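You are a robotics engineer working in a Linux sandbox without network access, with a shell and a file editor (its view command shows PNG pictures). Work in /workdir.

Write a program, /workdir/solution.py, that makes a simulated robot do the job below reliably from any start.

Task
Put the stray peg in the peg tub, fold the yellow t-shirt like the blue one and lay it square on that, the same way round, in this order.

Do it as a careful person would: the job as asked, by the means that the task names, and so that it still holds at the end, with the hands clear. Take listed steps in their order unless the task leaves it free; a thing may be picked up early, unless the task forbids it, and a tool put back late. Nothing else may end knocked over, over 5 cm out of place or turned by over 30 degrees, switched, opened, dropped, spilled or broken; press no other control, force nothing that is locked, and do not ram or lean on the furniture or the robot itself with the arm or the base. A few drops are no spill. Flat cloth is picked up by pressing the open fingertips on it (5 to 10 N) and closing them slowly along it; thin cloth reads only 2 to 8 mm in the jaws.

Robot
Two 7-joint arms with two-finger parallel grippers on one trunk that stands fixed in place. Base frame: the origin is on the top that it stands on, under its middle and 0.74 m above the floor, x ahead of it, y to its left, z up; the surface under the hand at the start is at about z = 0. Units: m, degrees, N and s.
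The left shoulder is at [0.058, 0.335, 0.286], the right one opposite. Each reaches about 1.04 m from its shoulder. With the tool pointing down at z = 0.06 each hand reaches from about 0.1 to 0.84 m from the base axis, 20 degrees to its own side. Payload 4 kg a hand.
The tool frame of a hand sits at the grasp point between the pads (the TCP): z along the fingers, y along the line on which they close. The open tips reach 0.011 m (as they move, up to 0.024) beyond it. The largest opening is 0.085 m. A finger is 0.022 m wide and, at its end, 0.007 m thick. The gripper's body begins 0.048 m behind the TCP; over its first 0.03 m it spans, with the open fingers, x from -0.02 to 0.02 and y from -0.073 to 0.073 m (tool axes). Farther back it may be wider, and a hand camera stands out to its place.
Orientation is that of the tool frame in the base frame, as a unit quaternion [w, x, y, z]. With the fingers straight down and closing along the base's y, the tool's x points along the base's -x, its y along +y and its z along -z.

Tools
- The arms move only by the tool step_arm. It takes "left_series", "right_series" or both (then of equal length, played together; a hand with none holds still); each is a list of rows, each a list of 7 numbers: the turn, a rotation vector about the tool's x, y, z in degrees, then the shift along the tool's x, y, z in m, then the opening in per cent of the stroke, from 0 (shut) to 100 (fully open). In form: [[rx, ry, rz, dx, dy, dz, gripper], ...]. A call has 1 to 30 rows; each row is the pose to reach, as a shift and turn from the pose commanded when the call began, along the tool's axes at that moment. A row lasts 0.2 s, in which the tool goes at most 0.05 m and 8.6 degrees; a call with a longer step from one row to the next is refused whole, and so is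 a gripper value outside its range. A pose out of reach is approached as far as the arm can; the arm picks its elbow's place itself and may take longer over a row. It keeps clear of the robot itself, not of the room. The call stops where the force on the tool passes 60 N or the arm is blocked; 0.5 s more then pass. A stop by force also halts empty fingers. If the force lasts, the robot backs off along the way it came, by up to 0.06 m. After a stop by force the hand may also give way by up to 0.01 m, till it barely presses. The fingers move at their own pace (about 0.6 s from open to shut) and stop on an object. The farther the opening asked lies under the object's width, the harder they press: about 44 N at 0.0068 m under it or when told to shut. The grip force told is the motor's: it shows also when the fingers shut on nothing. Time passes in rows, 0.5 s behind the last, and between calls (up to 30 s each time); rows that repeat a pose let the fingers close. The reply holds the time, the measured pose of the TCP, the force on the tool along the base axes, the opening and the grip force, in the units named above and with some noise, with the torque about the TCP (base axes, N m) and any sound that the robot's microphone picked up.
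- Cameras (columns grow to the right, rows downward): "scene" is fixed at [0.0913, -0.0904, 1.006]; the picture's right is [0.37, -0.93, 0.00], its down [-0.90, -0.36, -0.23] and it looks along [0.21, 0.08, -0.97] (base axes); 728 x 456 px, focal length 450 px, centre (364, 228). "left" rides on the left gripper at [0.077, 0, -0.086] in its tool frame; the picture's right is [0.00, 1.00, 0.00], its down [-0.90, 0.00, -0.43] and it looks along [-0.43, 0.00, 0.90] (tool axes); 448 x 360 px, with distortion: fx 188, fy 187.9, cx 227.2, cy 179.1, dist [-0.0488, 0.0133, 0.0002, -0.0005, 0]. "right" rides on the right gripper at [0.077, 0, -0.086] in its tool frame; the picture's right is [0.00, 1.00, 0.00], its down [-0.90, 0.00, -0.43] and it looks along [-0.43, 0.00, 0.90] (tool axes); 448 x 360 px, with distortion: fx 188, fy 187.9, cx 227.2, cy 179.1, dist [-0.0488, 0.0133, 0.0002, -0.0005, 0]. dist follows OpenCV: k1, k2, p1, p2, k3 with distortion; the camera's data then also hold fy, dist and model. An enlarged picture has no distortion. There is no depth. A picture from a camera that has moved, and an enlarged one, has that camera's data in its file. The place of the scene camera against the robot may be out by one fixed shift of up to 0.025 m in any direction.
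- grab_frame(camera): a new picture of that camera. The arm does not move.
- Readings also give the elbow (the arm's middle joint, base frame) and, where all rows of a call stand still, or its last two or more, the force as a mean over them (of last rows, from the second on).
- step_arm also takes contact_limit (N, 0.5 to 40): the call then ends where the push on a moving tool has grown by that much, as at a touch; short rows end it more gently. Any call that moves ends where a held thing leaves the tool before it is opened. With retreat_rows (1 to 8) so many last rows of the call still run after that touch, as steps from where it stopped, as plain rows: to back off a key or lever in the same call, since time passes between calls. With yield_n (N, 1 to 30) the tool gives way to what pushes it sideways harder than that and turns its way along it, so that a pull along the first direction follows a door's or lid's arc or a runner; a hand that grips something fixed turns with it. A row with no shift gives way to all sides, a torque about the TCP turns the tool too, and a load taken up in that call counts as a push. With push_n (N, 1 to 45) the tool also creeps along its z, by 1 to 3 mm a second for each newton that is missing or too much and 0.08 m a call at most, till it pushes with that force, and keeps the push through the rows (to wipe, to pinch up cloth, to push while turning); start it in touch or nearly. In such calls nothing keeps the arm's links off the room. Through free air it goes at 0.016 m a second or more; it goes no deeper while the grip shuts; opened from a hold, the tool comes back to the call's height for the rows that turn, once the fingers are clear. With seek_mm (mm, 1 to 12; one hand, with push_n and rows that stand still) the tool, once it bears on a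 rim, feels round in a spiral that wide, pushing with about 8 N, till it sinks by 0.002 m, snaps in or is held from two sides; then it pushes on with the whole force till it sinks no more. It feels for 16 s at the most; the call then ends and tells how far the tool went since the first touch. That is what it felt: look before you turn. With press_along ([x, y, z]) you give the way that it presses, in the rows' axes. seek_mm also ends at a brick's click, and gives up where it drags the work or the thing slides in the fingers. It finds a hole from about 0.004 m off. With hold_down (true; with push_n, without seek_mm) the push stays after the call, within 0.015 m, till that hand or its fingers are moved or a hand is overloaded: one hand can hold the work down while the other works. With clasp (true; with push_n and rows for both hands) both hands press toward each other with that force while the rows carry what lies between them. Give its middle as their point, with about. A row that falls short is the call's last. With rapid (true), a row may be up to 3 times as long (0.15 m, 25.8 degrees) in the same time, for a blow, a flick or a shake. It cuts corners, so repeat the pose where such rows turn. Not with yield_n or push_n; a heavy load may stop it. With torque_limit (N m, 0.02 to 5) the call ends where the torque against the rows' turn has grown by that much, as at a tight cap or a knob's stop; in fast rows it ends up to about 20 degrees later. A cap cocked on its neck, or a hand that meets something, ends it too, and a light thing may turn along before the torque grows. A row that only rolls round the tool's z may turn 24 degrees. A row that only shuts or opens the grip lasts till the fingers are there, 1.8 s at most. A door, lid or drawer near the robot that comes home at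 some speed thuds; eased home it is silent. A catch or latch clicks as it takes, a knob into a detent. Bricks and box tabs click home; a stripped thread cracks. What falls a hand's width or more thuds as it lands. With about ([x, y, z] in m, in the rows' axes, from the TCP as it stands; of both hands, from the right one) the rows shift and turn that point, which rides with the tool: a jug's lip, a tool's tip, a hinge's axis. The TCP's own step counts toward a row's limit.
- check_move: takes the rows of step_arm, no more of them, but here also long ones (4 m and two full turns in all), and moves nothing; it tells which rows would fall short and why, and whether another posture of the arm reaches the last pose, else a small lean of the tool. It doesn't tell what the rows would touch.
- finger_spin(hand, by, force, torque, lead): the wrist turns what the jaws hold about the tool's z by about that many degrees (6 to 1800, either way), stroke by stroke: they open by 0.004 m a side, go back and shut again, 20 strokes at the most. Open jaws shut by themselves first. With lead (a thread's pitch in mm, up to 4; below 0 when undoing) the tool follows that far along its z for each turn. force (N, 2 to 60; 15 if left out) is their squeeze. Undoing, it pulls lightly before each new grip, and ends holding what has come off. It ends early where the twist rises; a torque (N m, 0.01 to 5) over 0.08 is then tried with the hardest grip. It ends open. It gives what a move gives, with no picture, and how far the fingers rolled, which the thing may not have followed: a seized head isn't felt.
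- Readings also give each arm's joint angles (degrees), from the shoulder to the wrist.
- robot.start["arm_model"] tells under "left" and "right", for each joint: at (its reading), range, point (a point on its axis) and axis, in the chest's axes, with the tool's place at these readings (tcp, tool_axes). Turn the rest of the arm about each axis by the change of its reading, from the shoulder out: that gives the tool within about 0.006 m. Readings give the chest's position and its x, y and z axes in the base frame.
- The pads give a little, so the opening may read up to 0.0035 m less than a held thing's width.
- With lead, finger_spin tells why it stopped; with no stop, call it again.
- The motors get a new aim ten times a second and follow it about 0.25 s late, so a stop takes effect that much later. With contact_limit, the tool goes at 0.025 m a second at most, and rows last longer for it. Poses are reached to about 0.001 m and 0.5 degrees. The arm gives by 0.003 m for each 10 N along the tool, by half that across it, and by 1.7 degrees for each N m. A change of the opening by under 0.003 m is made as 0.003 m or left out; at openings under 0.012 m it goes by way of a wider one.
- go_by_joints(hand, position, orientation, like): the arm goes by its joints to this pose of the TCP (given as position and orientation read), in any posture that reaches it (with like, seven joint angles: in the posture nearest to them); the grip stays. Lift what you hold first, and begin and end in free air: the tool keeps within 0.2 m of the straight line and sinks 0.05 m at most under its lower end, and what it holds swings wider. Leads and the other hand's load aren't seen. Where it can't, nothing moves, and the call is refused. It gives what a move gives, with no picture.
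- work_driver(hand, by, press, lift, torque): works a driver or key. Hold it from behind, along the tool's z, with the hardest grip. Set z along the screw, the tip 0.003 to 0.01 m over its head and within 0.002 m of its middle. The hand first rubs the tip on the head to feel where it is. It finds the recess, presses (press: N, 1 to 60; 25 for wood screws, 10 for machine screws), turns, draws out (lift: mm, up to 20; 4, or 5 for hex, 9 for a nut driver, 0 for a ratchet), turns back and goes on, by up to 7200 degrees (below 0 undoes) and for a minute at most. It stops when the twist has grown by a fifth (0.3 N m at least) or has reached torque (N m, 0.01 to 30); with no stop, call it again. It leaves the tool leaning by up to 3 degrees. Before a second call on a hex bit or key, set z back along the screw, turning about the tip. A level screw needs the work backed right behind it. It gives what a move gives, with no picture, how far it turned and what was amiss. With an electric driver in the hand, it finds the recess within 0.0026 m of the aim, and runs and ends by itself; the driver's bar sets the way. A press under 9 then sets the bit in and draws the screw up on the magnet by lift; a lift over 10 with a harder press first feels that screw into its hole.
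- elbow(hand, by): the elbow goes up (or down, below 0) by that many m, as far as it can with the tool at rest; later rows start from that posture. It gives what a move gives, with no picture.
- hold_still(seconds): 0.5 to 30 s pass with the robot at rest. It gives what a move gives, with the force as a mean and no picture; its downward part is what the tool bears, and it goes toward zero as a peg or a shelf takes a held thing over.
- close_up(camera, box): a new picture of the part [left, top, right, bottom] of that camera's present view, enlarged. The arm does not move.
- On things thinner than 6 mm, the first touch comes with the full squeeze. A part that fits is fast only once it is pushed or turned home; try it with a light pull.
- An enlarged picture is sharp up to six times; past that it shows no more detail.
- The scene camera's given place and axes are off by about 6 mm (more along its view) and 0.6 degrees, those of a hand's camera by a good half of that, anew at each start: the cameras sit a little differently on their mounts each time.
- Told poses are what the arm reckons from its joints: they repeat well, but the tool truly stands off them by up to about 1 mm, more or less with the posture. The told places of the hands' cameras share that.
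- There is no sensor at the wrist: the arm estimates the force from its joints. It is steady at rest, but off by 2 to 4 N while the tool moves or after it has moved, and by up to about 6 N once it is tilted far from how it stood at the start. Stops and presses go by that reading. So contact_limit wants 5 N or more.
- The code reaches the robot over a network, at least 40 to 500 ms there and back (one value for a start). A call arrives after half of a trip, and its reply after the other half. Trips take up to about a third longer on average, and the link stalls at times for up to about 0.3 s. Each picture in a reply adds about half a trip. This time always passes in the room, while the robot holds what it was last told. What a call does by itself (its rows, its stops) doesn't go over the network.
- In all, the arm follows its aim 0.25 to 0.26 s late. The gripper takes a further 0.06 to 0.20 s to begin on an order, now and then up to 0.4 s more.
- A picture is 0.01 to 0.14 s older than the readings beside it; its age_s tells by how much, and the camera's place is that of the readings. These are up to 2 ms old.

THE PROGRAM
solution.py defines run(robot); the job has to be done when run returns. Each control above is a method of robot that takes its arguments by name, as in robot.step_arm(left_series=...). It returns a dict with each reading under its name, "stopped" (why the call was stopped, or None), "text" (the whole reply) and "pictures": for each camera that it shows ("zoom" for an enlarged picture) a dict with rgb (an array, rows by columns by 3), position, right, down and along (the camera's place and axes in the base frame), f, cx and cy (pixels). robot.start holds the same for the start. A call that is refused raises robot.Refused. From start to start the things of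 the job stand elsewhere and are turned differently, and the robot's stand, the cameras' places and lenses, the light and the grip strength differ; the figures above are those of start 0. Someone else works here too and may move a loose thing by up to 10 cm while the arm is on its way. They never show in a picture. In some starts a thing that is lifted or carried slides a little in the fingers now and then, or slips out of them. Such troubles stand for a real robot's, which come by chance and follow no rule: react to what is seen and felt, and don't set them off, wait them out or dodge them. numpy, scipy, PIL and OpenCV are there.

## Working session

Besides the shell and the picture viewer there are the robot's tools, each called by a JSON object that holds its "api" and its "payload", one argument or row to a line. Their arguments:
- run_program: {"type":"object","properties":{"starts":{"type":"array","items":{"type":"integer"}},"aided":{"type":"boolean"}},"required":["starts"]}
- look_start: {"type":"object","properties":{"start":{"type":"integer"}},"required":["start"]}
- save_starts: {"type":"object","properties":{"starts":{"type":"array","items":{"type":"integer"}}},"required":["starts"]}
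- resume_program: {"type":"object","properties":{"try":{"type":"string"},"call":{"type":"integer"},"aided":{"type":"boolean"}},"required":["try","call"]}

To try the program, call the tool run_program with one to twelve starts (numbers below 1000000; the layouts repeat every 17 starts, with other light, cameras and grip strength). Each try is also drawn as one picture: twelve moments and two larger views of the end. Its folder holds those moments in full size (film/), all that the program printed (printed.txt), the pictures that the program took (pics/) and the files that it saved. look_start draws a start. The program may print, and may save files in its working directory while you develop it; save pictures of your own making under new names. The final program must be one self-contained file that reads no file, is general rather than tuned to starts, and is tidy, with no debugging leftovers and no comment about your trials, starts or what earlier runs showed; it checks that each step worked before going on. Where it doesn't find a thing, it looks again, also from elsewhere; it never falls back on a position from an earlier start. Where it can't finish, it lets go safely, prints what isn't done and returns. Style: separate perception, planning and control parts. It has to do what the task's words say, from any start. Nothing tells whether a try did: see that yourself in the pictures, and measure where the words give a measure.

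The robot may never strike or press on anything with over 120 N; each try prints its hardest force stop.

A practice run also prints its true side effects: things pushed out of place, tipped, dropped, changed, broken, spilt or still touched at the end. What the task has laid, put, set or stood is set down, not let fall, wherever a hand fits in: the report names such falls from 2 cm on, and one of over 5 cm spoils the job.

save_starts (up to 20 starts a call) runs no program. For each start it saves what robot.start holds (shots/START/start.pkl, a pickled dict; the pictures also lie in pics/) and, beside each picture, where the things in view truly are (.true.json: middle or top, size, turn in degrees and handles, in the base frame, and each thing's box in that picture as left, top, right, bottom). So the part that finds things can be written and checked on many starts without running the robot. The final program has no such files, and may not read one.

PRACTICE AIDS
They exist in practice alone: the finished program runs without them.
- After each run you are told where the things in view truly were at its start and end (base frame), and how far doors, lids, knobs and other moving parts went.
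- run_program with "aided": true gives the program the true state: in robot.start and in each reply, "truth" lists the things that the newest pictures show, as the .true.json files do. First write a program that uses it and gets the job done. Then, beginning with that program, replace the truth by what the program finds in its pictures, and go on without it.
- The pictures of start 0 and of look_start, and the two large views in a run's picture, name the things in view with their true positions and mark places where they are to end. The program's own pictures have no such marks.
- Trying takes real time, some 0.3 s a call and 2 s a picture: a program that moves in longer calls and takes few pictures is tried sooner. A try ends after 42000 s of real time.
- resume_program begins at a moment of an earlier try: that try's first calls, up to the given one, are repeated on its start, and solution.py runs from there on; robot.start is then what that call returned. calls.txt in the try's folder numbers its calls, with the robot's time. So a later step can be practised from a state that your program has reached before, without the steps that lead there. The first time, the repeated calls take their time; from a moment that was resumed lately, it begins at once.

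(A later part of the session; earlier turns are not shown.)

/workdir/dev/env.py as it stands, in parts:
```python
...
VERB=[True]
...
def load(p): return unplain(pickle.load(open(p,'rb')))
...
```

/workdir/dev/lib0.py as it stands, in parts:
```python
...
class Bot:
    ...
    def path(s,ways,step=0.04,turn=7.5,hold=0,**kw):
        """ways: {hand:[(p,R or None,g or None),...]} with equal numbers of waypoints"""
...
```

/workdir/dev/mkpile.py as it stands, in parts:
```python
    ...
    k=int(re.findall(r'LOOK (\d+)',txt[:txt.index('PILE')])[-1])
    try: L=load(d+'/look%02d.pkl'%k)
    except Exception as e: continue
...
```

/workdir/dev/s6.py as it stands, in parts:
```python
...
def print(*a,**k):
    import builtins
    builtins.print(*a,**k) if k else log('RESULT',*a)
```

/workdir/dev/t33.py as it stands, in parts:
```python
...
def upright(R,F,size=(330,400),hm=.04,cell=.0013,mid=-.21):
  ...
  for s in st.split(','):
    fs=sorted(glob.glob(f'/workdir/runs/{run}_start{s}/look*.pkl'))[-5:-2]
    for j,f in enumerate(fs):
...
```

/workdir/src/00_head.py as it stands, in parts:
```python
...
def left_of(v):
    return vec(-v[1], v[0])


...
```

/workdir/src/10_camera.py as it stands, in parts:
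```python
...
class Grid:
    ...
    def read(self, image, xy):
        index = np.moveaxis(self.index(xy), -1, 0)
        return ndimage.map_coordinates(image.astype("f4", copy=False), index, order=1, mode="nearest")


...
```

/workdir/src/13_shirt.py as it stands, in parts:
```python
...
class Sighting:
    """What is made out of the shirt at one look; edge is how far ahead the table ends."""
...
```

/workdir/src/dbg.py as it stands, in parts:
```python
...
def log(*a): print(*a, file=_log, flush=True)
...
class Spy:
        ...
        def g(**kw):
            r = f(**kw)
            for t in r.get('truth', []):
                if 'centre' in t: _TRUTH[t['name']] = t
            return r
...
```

View /workdir/pics/a.png

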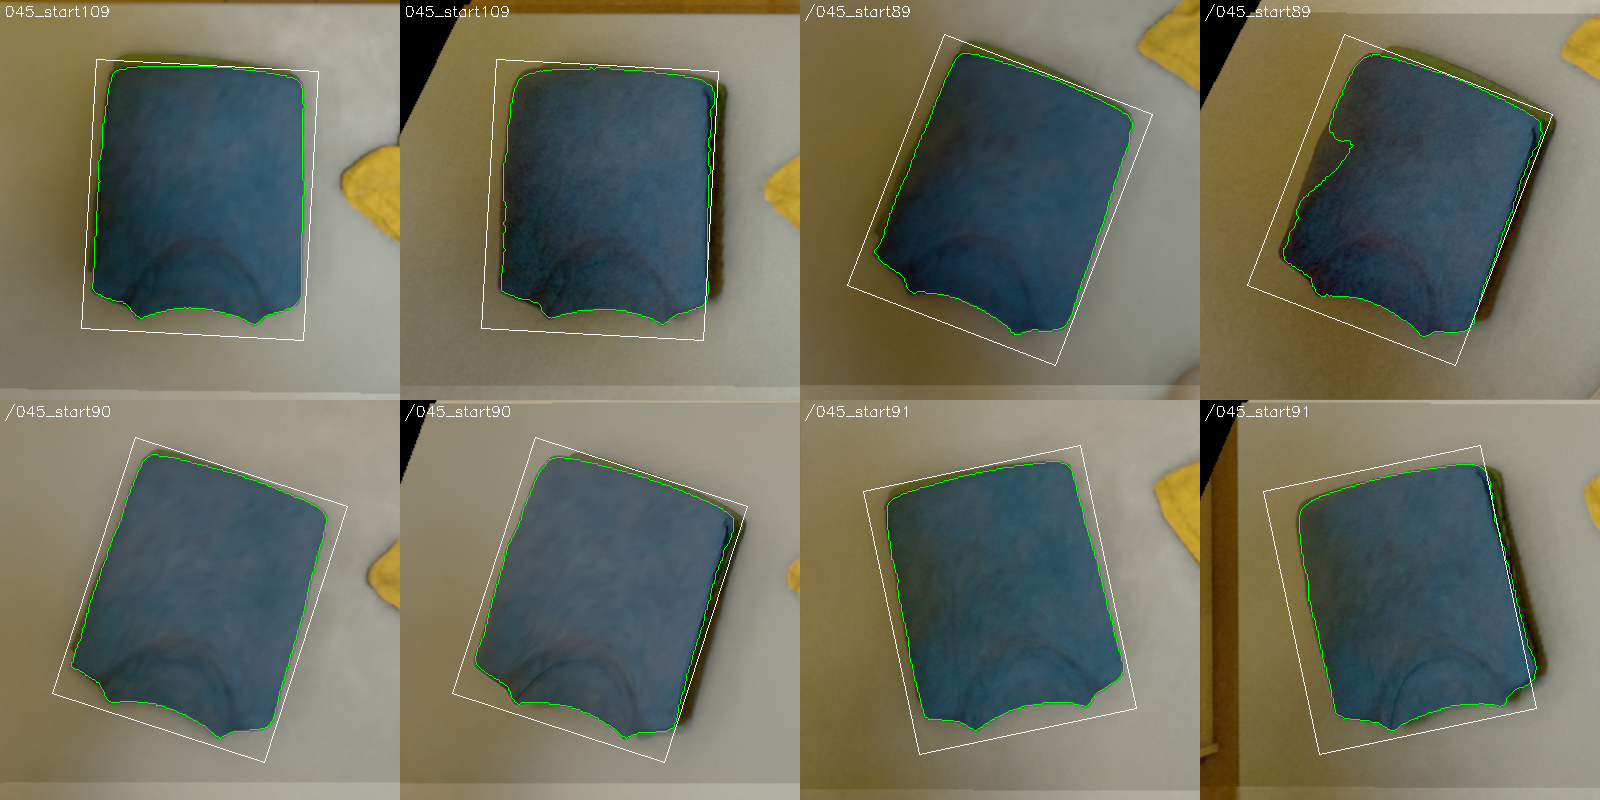

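View /workdir/pics/b.png

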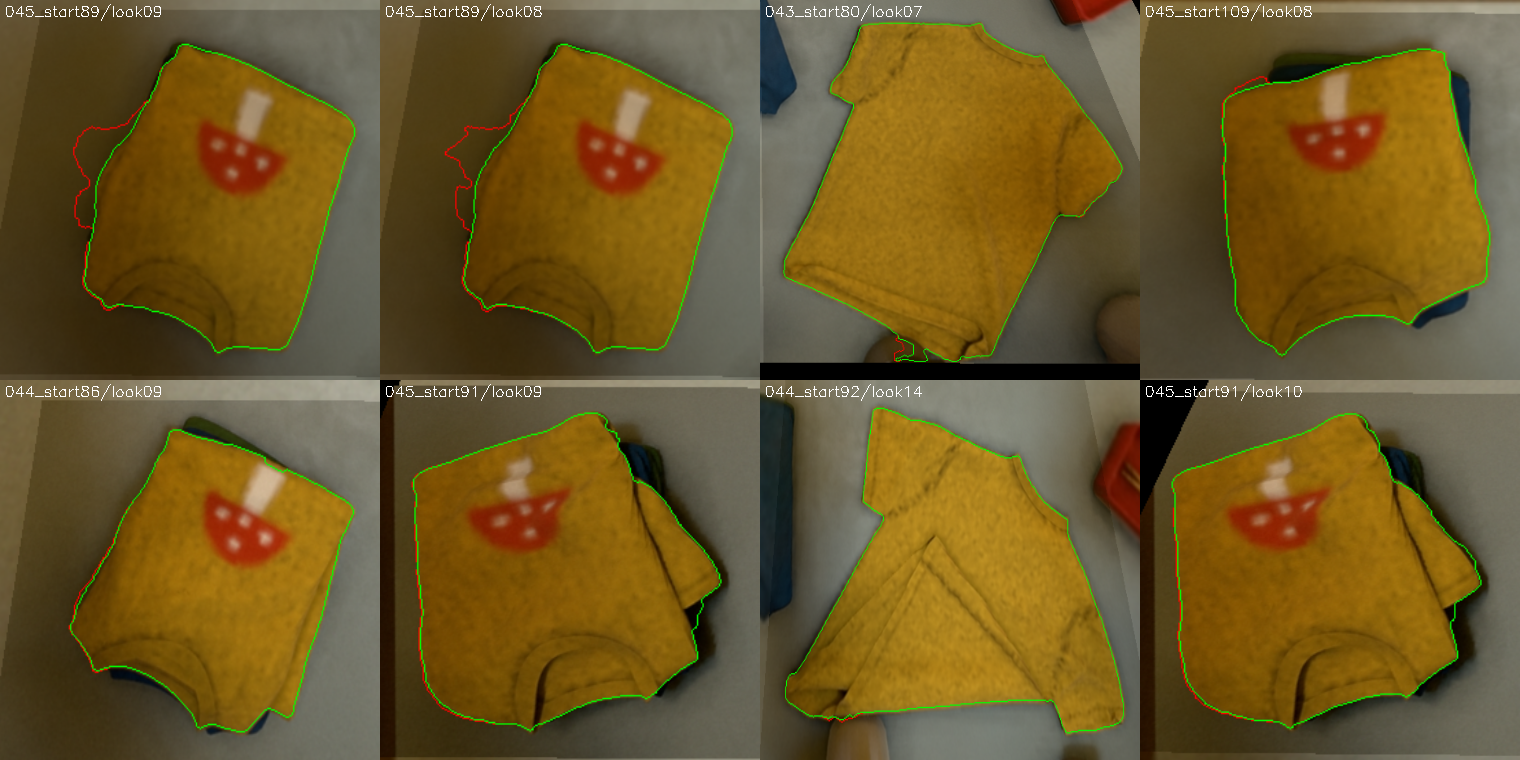

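```bash
cd /workdir && for d in runs/04[345]_*; do grep -E -A30 '^STRIP' $d/log.txt | grep -E 'PLAN|PACKET|MISSED' | awk -v d=$(basename $d) '/PLAN/{if(!p){printf "%s %s ", d, substr($0,11); p=1}} /MISSED/{if(p==1)printf "%s ", $0} /PACKET/{printf "=> %s %s %s\n",$2,$(NF-1),$NF; p=2; next} {if(p==2)p=0}'; done | sed "s/'//g; s/\.0\b//g" | cut -c1-230; cd dev; cat t43.py; python3 t43.py | cut -c1-200
```

```text
043_start70 {left: ([0.175, 0.114], 73, [0, 12]), right: ([0.209, -0.036], -77, [-12, 6])} [] 0 1.45 => -2.5 sid=0.2 squ=0.2
043_start73 {left: ([0.173, 0.139], 71, [6, 18]), right: ([0.205, -0.01], -79, [-12, 6])} [] 0 1.52 => -2.6 sid=0.3 squ=0.2
043_start75 {left: ([0.173, 0.333], 18, [-30, -12]), right: ([0.132, 0.181], 78, [2, 9])} [] 0 2.31 => -0.3 sid=0.6 squ=0.1
043_start76 {left: ([0.243, 0.155], 93, [-6, 6]), right: ([0.243, 0.017], -87, [-6, 6])} [] 0 1.26 => 0.2 sid=0.2 squ=0.2
043_start77 {left: ([0.169, 0.352], 15, [-30, -12]), right: ([0.122, 0.201], 75, [2, 9])} [] 0 2.61 043_start78 {left: ([0.182, 0.123], 67, [12, 12]), right: ([0.204, -0.022], -83, [-6, 0])} [] 0 1.45 => -3 sid=0.2 squ=0.2
043_start79 {left: ([0.181, 0.225], -28, [-18, 12]), right: ([0.169, 0.082], -58, [-6, 6])} [] 0 2 => -0.1 sid=0.1 squ=0.1
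043_start80 {left: ([0.115, 0.099], 43, [-18, 0]), right: ([0.08, -0.035], 13, [-24, 0])} [] 0 3.01 => -2.1 sid=0.4 squ=0.2
043_start81 {left: ([0.184, 0.095], 90, [-12, 0]), right: ([0.186, -0.051], -60, [6, -6])} [] 0 1.61 => 1.6 sid=0.3 squ=0.2
044_start82 {left: ([0.165, 0.151], 76, [0, 18]), right: ([0.203, 0.019], -74, [-6, 24])} [] 0 1.61 => 0.2 sid=0.3 squ=0.1
044_start83 {left: ([0.206, -0.023], 65, [0, 0]), right: ([0.214, -0.163], -85, [-12, -6])} [] 0 1.38 => -2.2 sid=0.2 squ=0.1
044_start84 {left: ([0.132, 0.119], -107, [0, 12]), right: ([0.166, -0.018], -77, [-18, 18])} [] 0 2.39 => -2.5 sid=0.2 squ=0.2
044_start85 {left: ([0.144, 0.131], -99, [-6, 12]), right: ([0.193, 0.004], -69, [-12, 24])} [] 0 2.16 => -0.4 sid=0.3 squ=0.1
044_start86 {left: ([0.163, 0.18], -51, [-18, 6]), right: ([0.182, 0.063], -81, [-6, 30])} [] 0 2.73 => 2.9 sid=0.2 squ=0.2
044_start87 {left: ([0.172, 0.125], 66, [6, 18]), right: ([0.185, -0.011], -84, [-12, 6])} [] 0 1.9 => -2.4 sid=0.6 squ=0.3
044_start88 {left: ([0.123, 0.12], -105, [0, 12]), right: ([0.167, -0.009], -75, [-18, 18])} [] 0 2.34 MISSED [right] => -1.8 sid=0.4 squ=0.2
044_start92 {left: ([0.083, 0.085], -5, [-18, 0]), right: ([0.124, -0.017], -35, [-18, 12])} [] 0 2.57 => 10.2 sid=1.1 squ=0.6
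044_start94 {left: ([0.133, 0.072], -91, [0, 12]), right: ([0.198, -0.044], -61, [-18, 24])} [] 0 1.77 => 0 sid=0.3 squ=0.1
044_start97 {left: ([0.145, 0.093], 64, [-18, -6]), right: ([0.11, -0.016], 4, [-12, 0])} [] 0 2.05 => -1.8 sid=0.5 squ=0.5
045_start104 {left: ([0.152, 0.123], 70, [0, 12]), right: ([0.186, -0.017], -80, [-12, 6])} [] 0 1.63 => -0.2 sid=0.2 squ=0.2
045_start109 {left: ([0.086, 0.1], -8, [-18, 6]), right: ([0.13, -0.022], -38, [-18, 12])} [] 0 2.31 => 4.3 sid=0.8 squ=0.6
045_start113 {left: ([0.198, 0.207], -33, [-18, 12]), right: ([0.19, 0.086], -63, [-12, 24])} [] 0 2.28 045_start114 {left: ([0.156, 0.082], 45, [-18, -6]), right: ([0.123, -0.066], 105, [0, -12])} [] 0 2.02 MISSED [left] MISSED [
045_start114 {left: ([0.184, 0.116], 43, [-18, -6]), right: ([0.141, -0.027], 73, [0, -6])} [] 0 1.72 => -1.4 sid=0.3 squ=0.1
045_start89 {left: ([0.163, 0.107], -98, [6, 12]), right: ([0.209, -0.011], -68, [-12, 24])} [] 0 1.86 => -1 sid=0.3 squ=0.1
045_start89 rs {left: ([0.323, 0.622], -86, [0, 0]), right: ([0.16, 0.461], -53, [-14, 20])} [0.3 0.2] 45 0.53 => 0.5 sid=0.7 squ=0.2
045_start89 rs {left: ([0.37, 0.555], -56, [0, 0]), right: ([0.138, 0.452], -52, [-20, 18])} [0.5 0.2] 66 1.03 => -0.3 sid=0.5 squ=0.1
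045_start90 {left: ([0.183, 0.111], 74, [0, 12]), right: ([0.212, -0.018], -76, [-12, 6])} [] 0 1.51 => -1.7 sid=0.2 squ=0.4
045_start90 rs {left: ([0.454, 0.614], -109, [0, -2]), right: ([0.533, 0.41], 61, [16, 28])} [0.3 0.2] -21 0.79 MISSED [left] => -1.4 sid=0.1 squ=0.1
045_start91 {left: ([0.176, 0.158], 75, [0, 18]), right: ([0.217, 0.03], -75, [-12, 12])} [] 0 1.75 => 0.1 sid=0.3 squ=0.1
045_start91 rs {left: ([0.262, 0.564], 105, [0, 0]), right: ([0.491, 0.483], 59, [20, 34])} [0.2 0.4] -71 1.29 => 5.1 sid=0.3 squ=0.3
045_start92 {left: ([0.063, 0.117], -69, [-12, 12]), right: ([0.124, -0.006], -39, [-30, 18])} [] 0 3.63 => 1.8 sid=0.3 squ=0.1
045_start93 {left: ([0.255, 0.112], 94, [-12, 0]), right: ([0.26, -0.014], -86, [0, 0])} [] 0 0.95 => 1.4 sid=0.5 squ=0.2
045_start95 {left: ([0.208, 0.155], 61, [-18, -6]), right: ([0.223, 0.01], 121, [-0, 0])} [] 0 1.95 MISSED [left] => 1.3 sid=0.2 squ=0.2
045_start96 {left: ([0.177, 0.183], -31, [-18, 6]), right: ([0.166, 0.061], -61, [-12, 12])} [] 0 2.23 => 7.3 sid=1 squ=1
045_start96 {left: ([0.169, 0.204], 95, [-18, 12]), right: ([0.184, 0.056], -55, [6, 0])} [] 0 2.48 => 3.2 sid=0.5 squ=0.2
045_start98 {left: ([0.186, 0.109], 62, [6, 12]), right: ([0.184, -0.04], -58, [-18, 18])} [] 0 1.81 MISSED [right] => -0.5 sid=0.1 squ=0.2
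"""hem lay in all 17 layouts"""
from env import *
VERB[0]=False
LAYS={}
for D in sorted(glob.glob('/workdir/runs/0[234]*_start*')):
    fs=sorted(glob.glob(D+'/look01.pkl'))
    if fs and D[-11:-8] in('026','027','028','029','043'):
        try: LAYS[int(D.split('start')[1])%17]=load(fs[0])['layout']
        except Exception as e: pass
for L in LAYS.values():
    L.pile.size=vec(.229,.189)
half=np.array([(-.41,0),(-.41,.1525),(-.185,.156),(-.172,.19),(-.1,.228),(-.04,.135),(0,.052),(-.008,0)]); OUT=np.vstack([half,half[::-1]*(1,-1)])
def synth(F,edge,clip=(1,-1)):
    g=Grid.over(F.world(OUT).min(0)-.03,F.world(OUT).max(0)+.03,.00125); m=np.zeros(g.shape,'u1')
    o=OUT.copy(); o[:,1]=np.clip(o[:,1],clip[1],clip[0])
    cv2.fillPoly(m,[np.round(g.index(F.world(o))[:,::-1]).astype('i4')],1); m=(m>0)&(g.cells[...,0]<edge+.012)
    return Sighting(Relief(g,m,np.full(g.shape,.005,'f4'),np.zeros(g.shape+(3,))+(200,150,20)),edge)
def costs(L,F):
    a=side_folds(L,synth(F,L.edge),F,1,.094); b=side_folds(L,synth(F,L.edge,(.096,-1)),F,-1,.094)
    c=cross_folds(L,Strip.of(synth(F,L.edge,(.096,-.096)).relief,F),.22)
    return [round(m[0].cost,1) if m else None for m in (a,b,c)]
def pic(L,Fs):
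    im=np.full((300,420,3),40,'u1'); px=lambda P:np.round(np.c_[(.65-np.atleast_2d(P)[:,1])*400,(.7-np.atleast_2d(P)[:,0])*400]).astype('i4')
    cv2.line(im,tuple(px((L.edge,1))[0]),tuple(px((L.edge,-1))[0]),(200,200,200),1)
    for B,c in((L.tub,(0,0,255)),(L.pile,(255,100,0))): cv2.fillPoly(im,[px(B.world(np.array([(1,1),(1,-1),(-1,-1),(-1,1)])*B.size/2))],c)
    for s in STANDS: cv2.circle(im,tuple(px(s[:2])[0]),int(s[2]*400),(180,180,180),-1)
    for F,c in zip(Fs,[(0,255,255),(0,255,0),(255,0,255)]): cv2.polylines(im,[px(F.world(OUT))],True,c,1)
    return im
if __name__=='__main__':
    ims=[];labs=[]
    for k in sorted(LAYS):
        L=LAYS[k]; Fs=[]
        for w in WISHES:
            P=laying_place(L,HEM_WIDTH,HANDS,'hem',w); Fs.append(Frame(P.world((.40,0)),P.angle))
            top=Fs[-1].world([(-.02,.095),(-.02,-.095)])[:,0].max()-L.edge
            print(k,'edge %.2f'%L.edge,P.origin.round(2),round(P.angle),'over %.0f'%(top*1000),costs(L,Fs[-1]) if 'c' in sys.argv and w==WISHES[0] else '',end=' | ')
        print(); ims.append(pic(L,Fs)); labs.append(str(k))
    sheet(ims+[ims[0]*0]*3,4,'/workdir/pics/a.png',labels=labs+['']*3)
0 edge 0.58 [0.2  0.06] 20 over 12  | 0 edge 0.58 [0.2  0.06] 20 over 12  | 0 edge 0.58 [0.2  0.06] 20 over 12  | 
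1 edge 0.58 [0.21 0.08] 15 over 24  | 1 edge 0.58 [0.21 0.08] 15 over 24  | 1 edge 0.58 [0.21 0.08] 15 over 24  | 
2 edge 0.58 [0.21 0.06] 10 over 20  | 2 edge 0.58 [0.21 0.06] 10 over 20  | 2 edge 0.58 [0.21 0.06] 10 over 20  | 
3 edge 0.53 [0.16 0.04] 20 over 20  | 3 edge 0.53 [0.16 0.04] 20 over 20  | 3 edge 0.53 [0.16 0.02] 25 over 15  | 
4 edge 0.58 [0.2  0.05] 25 over 4  | 4 edge 0.58 [0.2  0.05] 25 over 4  | 4 edge 0.58 [0.21 0.  ] 35 over -5  | 
5 edge 0.63 [0.21 0.05] 15 over -27  | 5 edge 0.63 [0.21 0.05] 15 over -27  | 5 edge 0.63 [0.21 0.02] 20 over -29  | 
6 edge 0.63 [0.22 0.08] 15 over -17  | 6 edge 0.63 [0.23 0.14] 5 over -12  | 6 edge 0.63 [0.2  0.03] 25 over -44  | 
7 edge 0.48 [0.12 0.05] 25 over 23  | 7 edge 0.48 [0.12 0.05] 25 over 23  | 7 edge 0.48 [0.12 0.05] 25 over 23  | 
8 edge 0.63 [0.27 0.07] 0 over 18  | 8 edge 0.63 [0.27 0.07] 0 over 18  | 8 edge 0.63 [0.27 0.07] 0 over 18  | 
9 edge 0.58 [0.2  0.02] 35 over -15  | 9 edge 0.58 [0.2  0.02] 35 over -15  | 9 edge 0.58 [0.2  0.02] 35 over -15  | 
10 edge 0.63 [0.23 0.07] 5 over -9  | 10 edge 0.63 [0.22 0.11] 0 over -26  | 10 edge 0.63 [0.23 0.03] 10 over -5  | 
11 edge 0.53 [0.2  0.15] 0 over 47  | 11 edge 0.53 [0.2  0.15] 0 over 47  | 11 edge 0.53 [0.2  0.15] 0 over 47  | 
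12 edge 0.63 [0.15 0.01] -15 over -87  | 12 edge 0.63 [0.15 0.01] -15 over -87  | 12 edge 0.63 [0.15 0.01] -15 over -87  | 
13 edge 0.63 [0.2  0.02] 0 over -49  | 13 edge 0.63 [0.21 0.09] -10 over -28  | 13 edge 0.63 [0.2 0. ] 5 over -42  | 
14 edge 0.58 [0.19 0.03] 30 over -11  | 14 edge 0.58 [0.21 0.21] 0 over 12  | 14 edge 0.58 [0.19 0.03] 30 over -11  | 
15 edge 0.63 [ 0.22 -0.09] 5 over -22  | 15 edge 0.63 [ 0.22 -0.09] 5 over -22  | 15 edge 0.63 [ 0.22 -0.09] 5 over -22  | 
16 edge 0.58 [0.17 0.04] 15 over -16  | 16 edge 0.58 [0.18 0.06] 10 over -7  | 16 edge 0.58 [0.17 0.03] 15 over -16  | 
```

View /workdir/pics/a.png

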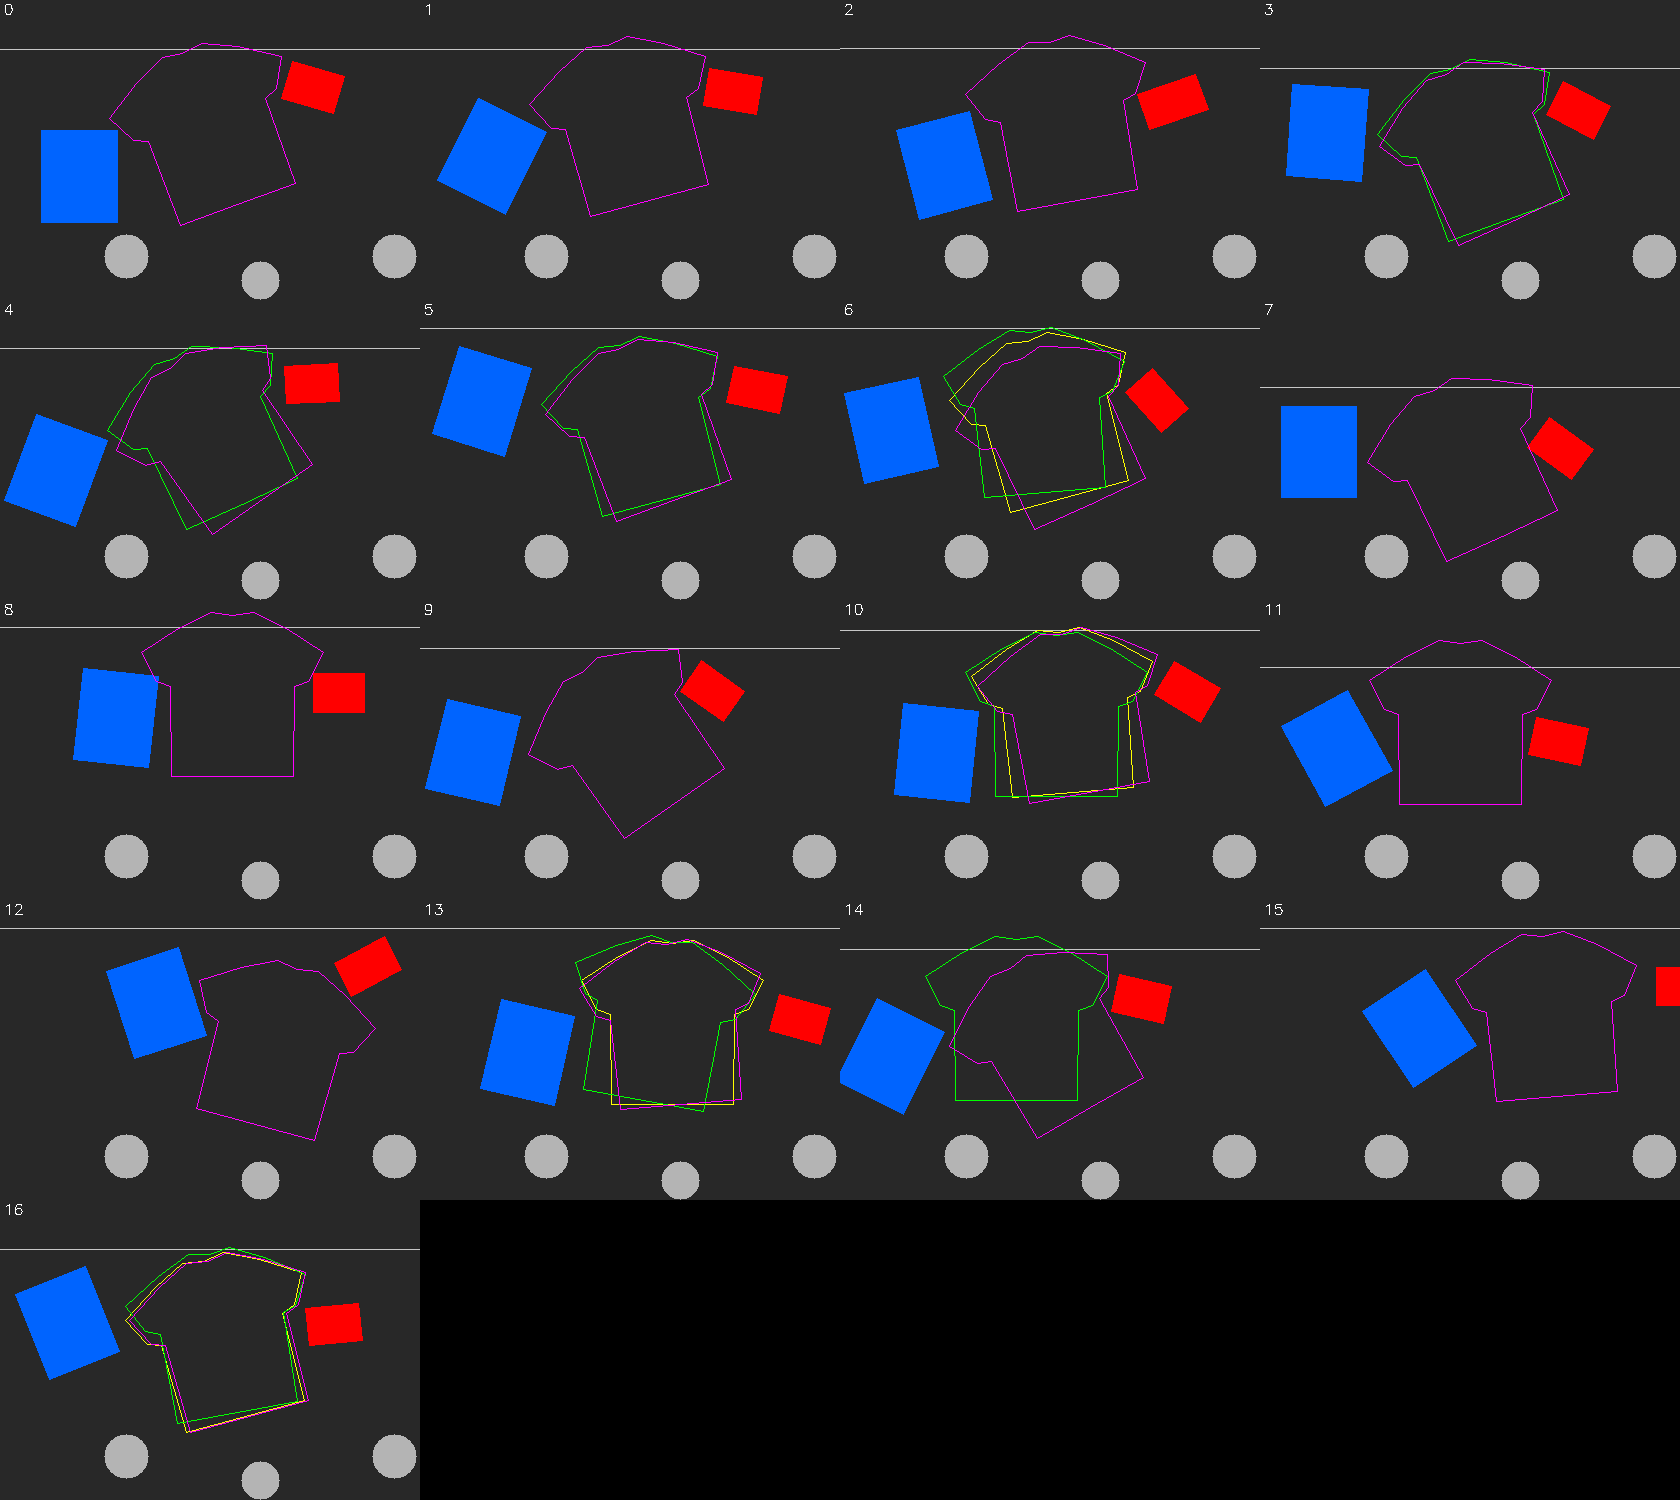

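```bash
cd /workdir/dev && cat t33.py | head -30; cat > t59.py <<'E'
"""cross-fold pinches, close: strip's hem with fingers, and the packet"""
from t33 import *
import re
VERB[0]=False
ims=[]
for a in sys.argv[1:]:
    run,s,n=re.split('[:.]',a); D=f'/workdir/runs/{run}_start{s}'; txt=open(D+'/log.txt').read()
    parts=txt.split('LOOK ')[1:]; part=[p for p in parts if 'STRIP' in p][int(n)]; k=int(part.split()[0])
    d=load(D+'/look%02d.pkl'%k); mv=load(D+'/hold%02d.pkl'%k); F=Sighting(load(D+'/look%02d.pkl'%(k-2))['relief'],d['layout'].edge).fit
    A,B,px=upright(d['relief'],F,size=(330,165),mid=-.41,hm=.04,cell=.0007)
    for q in mv.pinches.values():
        for sg in (1,-1):
            c=q.p[:2]+sg*q.inward*q.gap/2
            for im in (A,B): cv2.line(im,px(c+left_of(q.inward)*.011),px(c-left_of(q.inward)*.011),(255,255,255),2)
    C=upright(load(D+'/look%02d.pkl'%(k+1))['relief'],F,size=(330,330),mid=-.12,hm=.06,cell=.0009)[0]
    im=np.vstack([A,B,C]); cv2.putText(im,a,(4,16),0,.55,(255,255,255),1); ims.append(im)
    print(a,[ (m) for m in re.findall(r' g([0-9.]+) F\[.*?, .*?, (.*?)\]',part)[2:10]])
cv2.imwrite('/workdir/pics/a.png',np.vstack([np.hstack(ims[i:i+5]) for i in range(0,len(ims),5)]))
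E
python3 t59.py 044:88.0 045:98.0 045:95.0 045:114.0 045:114.1 044:92.0 045:109.0 045:96.0 045:96.1 045:91.1
```

```text
"""t33.py RUN:starts : flat, half, strip in colour + height (shirt frame upright)"""
from see import *
run,_,st=sys.argv[1].partition(':'); ims=[];labs=[]
def upright(R,F,size=(330,400),hm=.04,cell=.0013,mid=-.21):
    u,v=np.meshgrid((np.arange(size[0])-size[0]/2)*cell,(np.arange(size[1])-size[1]/2)*cell)
    P=F.world(np.stack([mid-v,-u],-1)); idx=R.grid.index(P)[...,::-1].astype('f4')
    m=cv2.remap(R.mask.astype('u1'),idx,None,cv2.INTER_NEAREST)>0
    a=cv2.remap(R.rgb.astype('f4'),idx,None,cv2.INTER_LINEAR); a=np.where(m[...,None],a*1.25,a*.45)
    h=cv2.remap(R.height.astype('f4'),idx,None,cv2.INTER_LINEAR)
    b=cv2.applyColorMap(np.clip((h+0.003)/hm*255,0,255).astype('u1'),cv2.COLORMAP_TURBO)*m[...,None]
    def px(p):
        l=F.local(np.array(p)[:2]); return int(round(size[0]/2-l[1]/cell)),int(round(size[1]/2-(l[0]-mid)/cell))
    return bgr(np.clip(a,0,255).astype('u1')),b.astype('u1'),px
def marks(f,ims,px):
    hf=f.replace('look','hold')
    if os.path.exists(hf):
        for h,q in load(hf).pinches.items():
            n=heading(q.side+90)*q.gap/2
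            for im in ims: cv2.line(im,px(q.p[:2]-n),px(q.p[:2]+n),(0,255,0) if h=='left' else (255,255,255),1)
if __name__=='__main__':
  for s in st.split(','):
    fs=sorted(glob.glob(f'/workdir/runs/{run}_start{s}/look*.pkl'))[-5:-2]
    for j,f in enumerate(fs):
        d=load(f); R=d['relief']
        if j==0: F=Sighting(R,d['layout'].edge).fit
        a,b,px=upright(R,F,size=([370,290,200][j],400)); marks(f,(a,b),px); ims+=[a,b]
  rows=[np.hstack(ims[k:k+6]) for k in range(0,len(ims),6)]
  cv2.imwrite('/workdir/pics/a.png',np.vstack(rows))
044:88.0 [('4.5', '12.9'), ('0.3', '5.2'), ('1.9', '9.0'), ('4.8', '0.1'), ('1.9', '-1.0'), ('20.8', '-0.2'), ('20.8', '-0.5'), ('20.8', '-0.7')]
045:98.0 [('4.8', '9.8'), ('0.0', '10.9'), ('2.0', '12.6'), ('4.4', '0.3'), ('2.0', '1.7'), ('21.2', '-0.3'), ('21.2', '1.4'), ('21.2', '0.2')]
045:95.0 [('0.0', '9.5'), ('4.9', '7.8'), ('0.0', '9.6'), ('20.9', '-2.0'), ('20.9', '1.5'), ('20.9', '0.4'), ('20.9', '1.0'), ('85.1', '0.0')]
045:114.0 [('0.0', '11.2'), ('4.8', '11.5'), ('6.7', '10.4'), ('0.0', '1.8'), ('4.5', '0.4'), ('20.7', '0.7'), ('21.6', '-0.3'), ('85.1', '0.1')]
045:114.1 [('1.7', '14.0'), ('3.1', '11.1'), ('2.0', '12.4'), ('2.0', '1.1'), ('3.1', '-1.2'), ('21.3', '1.0'), ('21.3', '-0.8'), ('21.3', '-0.2')]
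044:92.0 [('4.5', '14.1'), ('2.5', '8.6'), ('4.5', '0.2'), ('2.5', '0.5'), ('21.3', '-0.2'), ('21.3', '-0.6'), ('21.3', '-0.5'), ('21.3', '-0.9')]
045:109.0 [('7.9', '12.3'), ('2.4', '8.4'), ('4.3', '0.2'), ('2.4', '-0.1'), ('21.6', '-0.7'), ('21.1', '-0.8'), ('21.6', '-2.4'), ('21.1', '-1.4')]
045:96.0 [('5.1', '14.1'), ('2.4', '7.3'), ('4.8', '-1.0'), ('2.1', '0.4'), ('20.7', '-0.1'), ('21.3', '0.3'), ('20.7', '-0.3'), ('21.3', '0.7')]
045:96.1 [('3.3', '14.6'), ('3.6', '4.6'), ('2.4', '-0.4'), ('3.6', '0.3'), ('20.7', '0.5'), ('20.7', '2.1'), ('20.4', '0.3'), ('20.7', '1.1')]
045:91.1 [('2.7', '12.8'), ('5.3', '5.0'), ('2.7', '0.1'), ('4.8', '1.8'), ('20.8', '-0.4'), ('20.8', '-1.4'), ('20.8', '0.0'), ('20.8', '-1.6')]
```

View /workdir/pics/a.png

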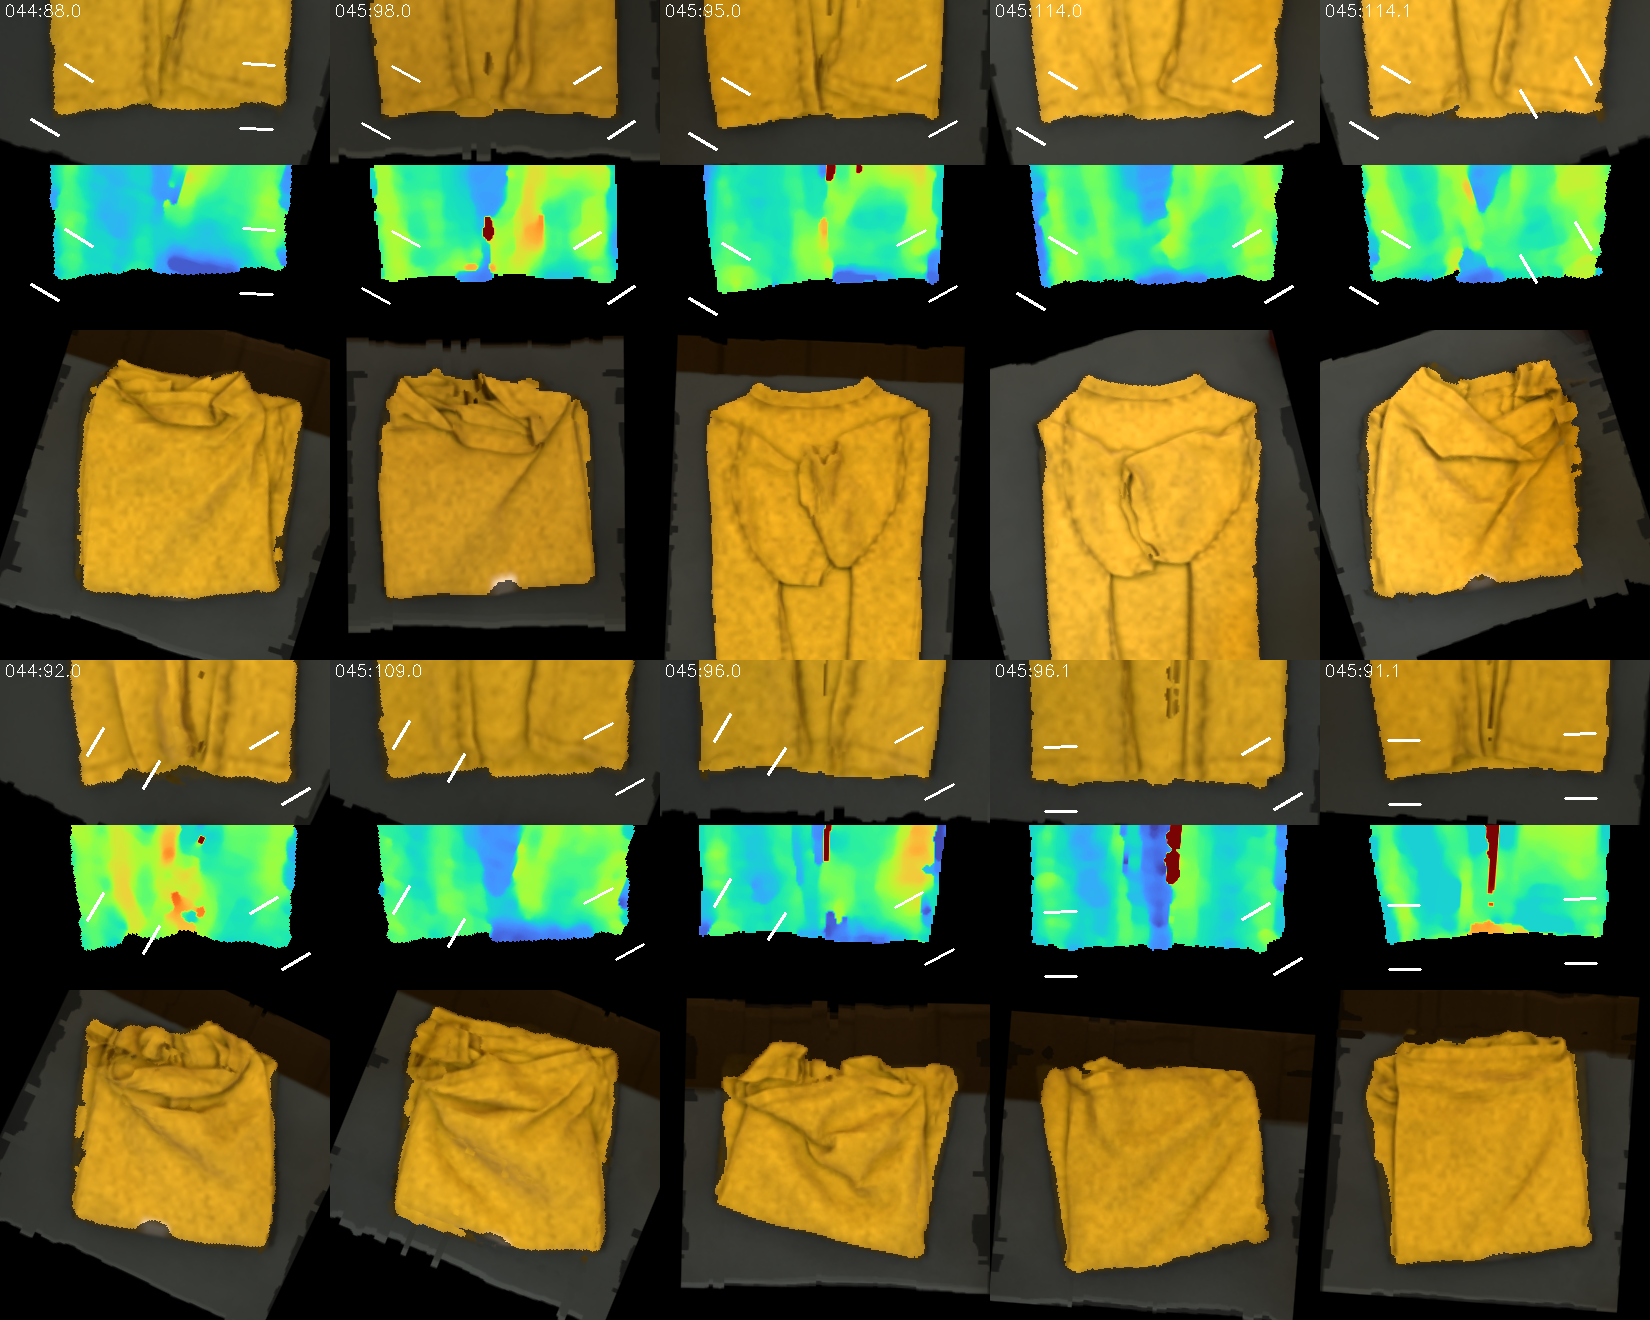

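```bash
cd /workdir/dev && cat > t60.py <<'E'
"""pinch reading against lean"""
from env import *
import re
VERB[0]=False
R=[]
for run in sys.argv[1:]:
 for D in sorted(glob.glob(f'/workdir/runs/{run}_*')):
  for part in open(D+'/log.txt').read().split('LOOK ')[1:]:
    k=int(part.split()[0]); f=D+'/hold%02d.pkl'%k
    if not os.path.exists(f) or 'PLAN' not in part: continue
    mv=load(f); kind=getattr(mv,'kind',None) or ('cross' if 'STRIP' in part else 'carry' if 'PACKET' in part else 'side')
    for h,q in mv.pinches.items():
        g=[float(x) for x in re.findall(r'\| %s \[.*? g(-?[0-9.]+) F'%h[0],part.split('PLAN')[1]) if float(x)<15]
        if g and hasattr(q,'inward'): R.append((kind,q.lean@q.inward,abs(q.lean@left_of(q.inward)),g[0],q.p[2]))
for kind in ('corners','hem','side','cross','carry'):
    A=np.array([r[1:] for r in R if r[0]==kind and r[4]<.03]); print(kind)
    for lo,hi in((-90,-11),(-11,-7),(-7,-3),(-3,3),(3,8),(8,90)):
        a=A[(A[:,0]>=lo)&(A[:,0]<hi)]
        if len(a): print('   ',lo,hi,'n',len(a),'miss',(a[:,2]<1.3).sum(),'median %.1f'%np.median(a[:,2]),'cross-lean of misses',a[a[:,2]<1.3,1].round())
E
python3 t60.py 043 044 045
```

```text
corners
    -90 -11 n 6 miss 2 median 1.6 cross-lean of misses [27. 30.]
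    -11 -7 n 8 miss 0 median 3.5 cross-lean of misses []
    -7 -3 n 12 miss 1 median 3.6 cross-lean of misses [3.]
    -3 3 n 313 miss 18 median 3.2 cross-lean of misses [ 0. 14.  0.  0.  0.  0. 14. 18.  0.  0. 13. 18.  0.  0.  0.  2.  0.  0.]
hem
    -90 -11 n 1 miss 0 median 1.6 cross-lean of misses []
    -3 3 n 149 miss 4 median 2.4 cross-lean of misses [18.  0.  0.  0.]
side
    -90 -11 n 1 miss 0 median 2.0 cross-lean of misses []
    -7 -3 n 4 miss 0 median 2.3 cross-lean of misses []
    -3 3 n 151 miss 0 median 2.9 cross-lean of misses []
cross
    -90 -11 n 11 miss 2 median 2.8 cross-lean of misses [22. 14.]
    -11 -7 n 12 miss 1 median 2.6 cross-lean of misses [17.]
    -7 -3 n 19 miss 1 median 2.8 cross-lean of misses [25.]
    -3 3 n 30 miss 0 median 3.7 cross-lean of misses []
    3 8 n 6 miss 0 median 4.0 cross-lean of misses []
carry
    -90 -11 n 1 miss 0 median 5.3 cross-lean of misses []
    -11 -7 n 2 miss 0 median 5.5 cross-lean of misses []
    -7 -3 n 6 miss 0 median 7.5 cross-lean of misses []
    -3 3 n 57 miss 0 median 7.1 cross-lean of misses []
```

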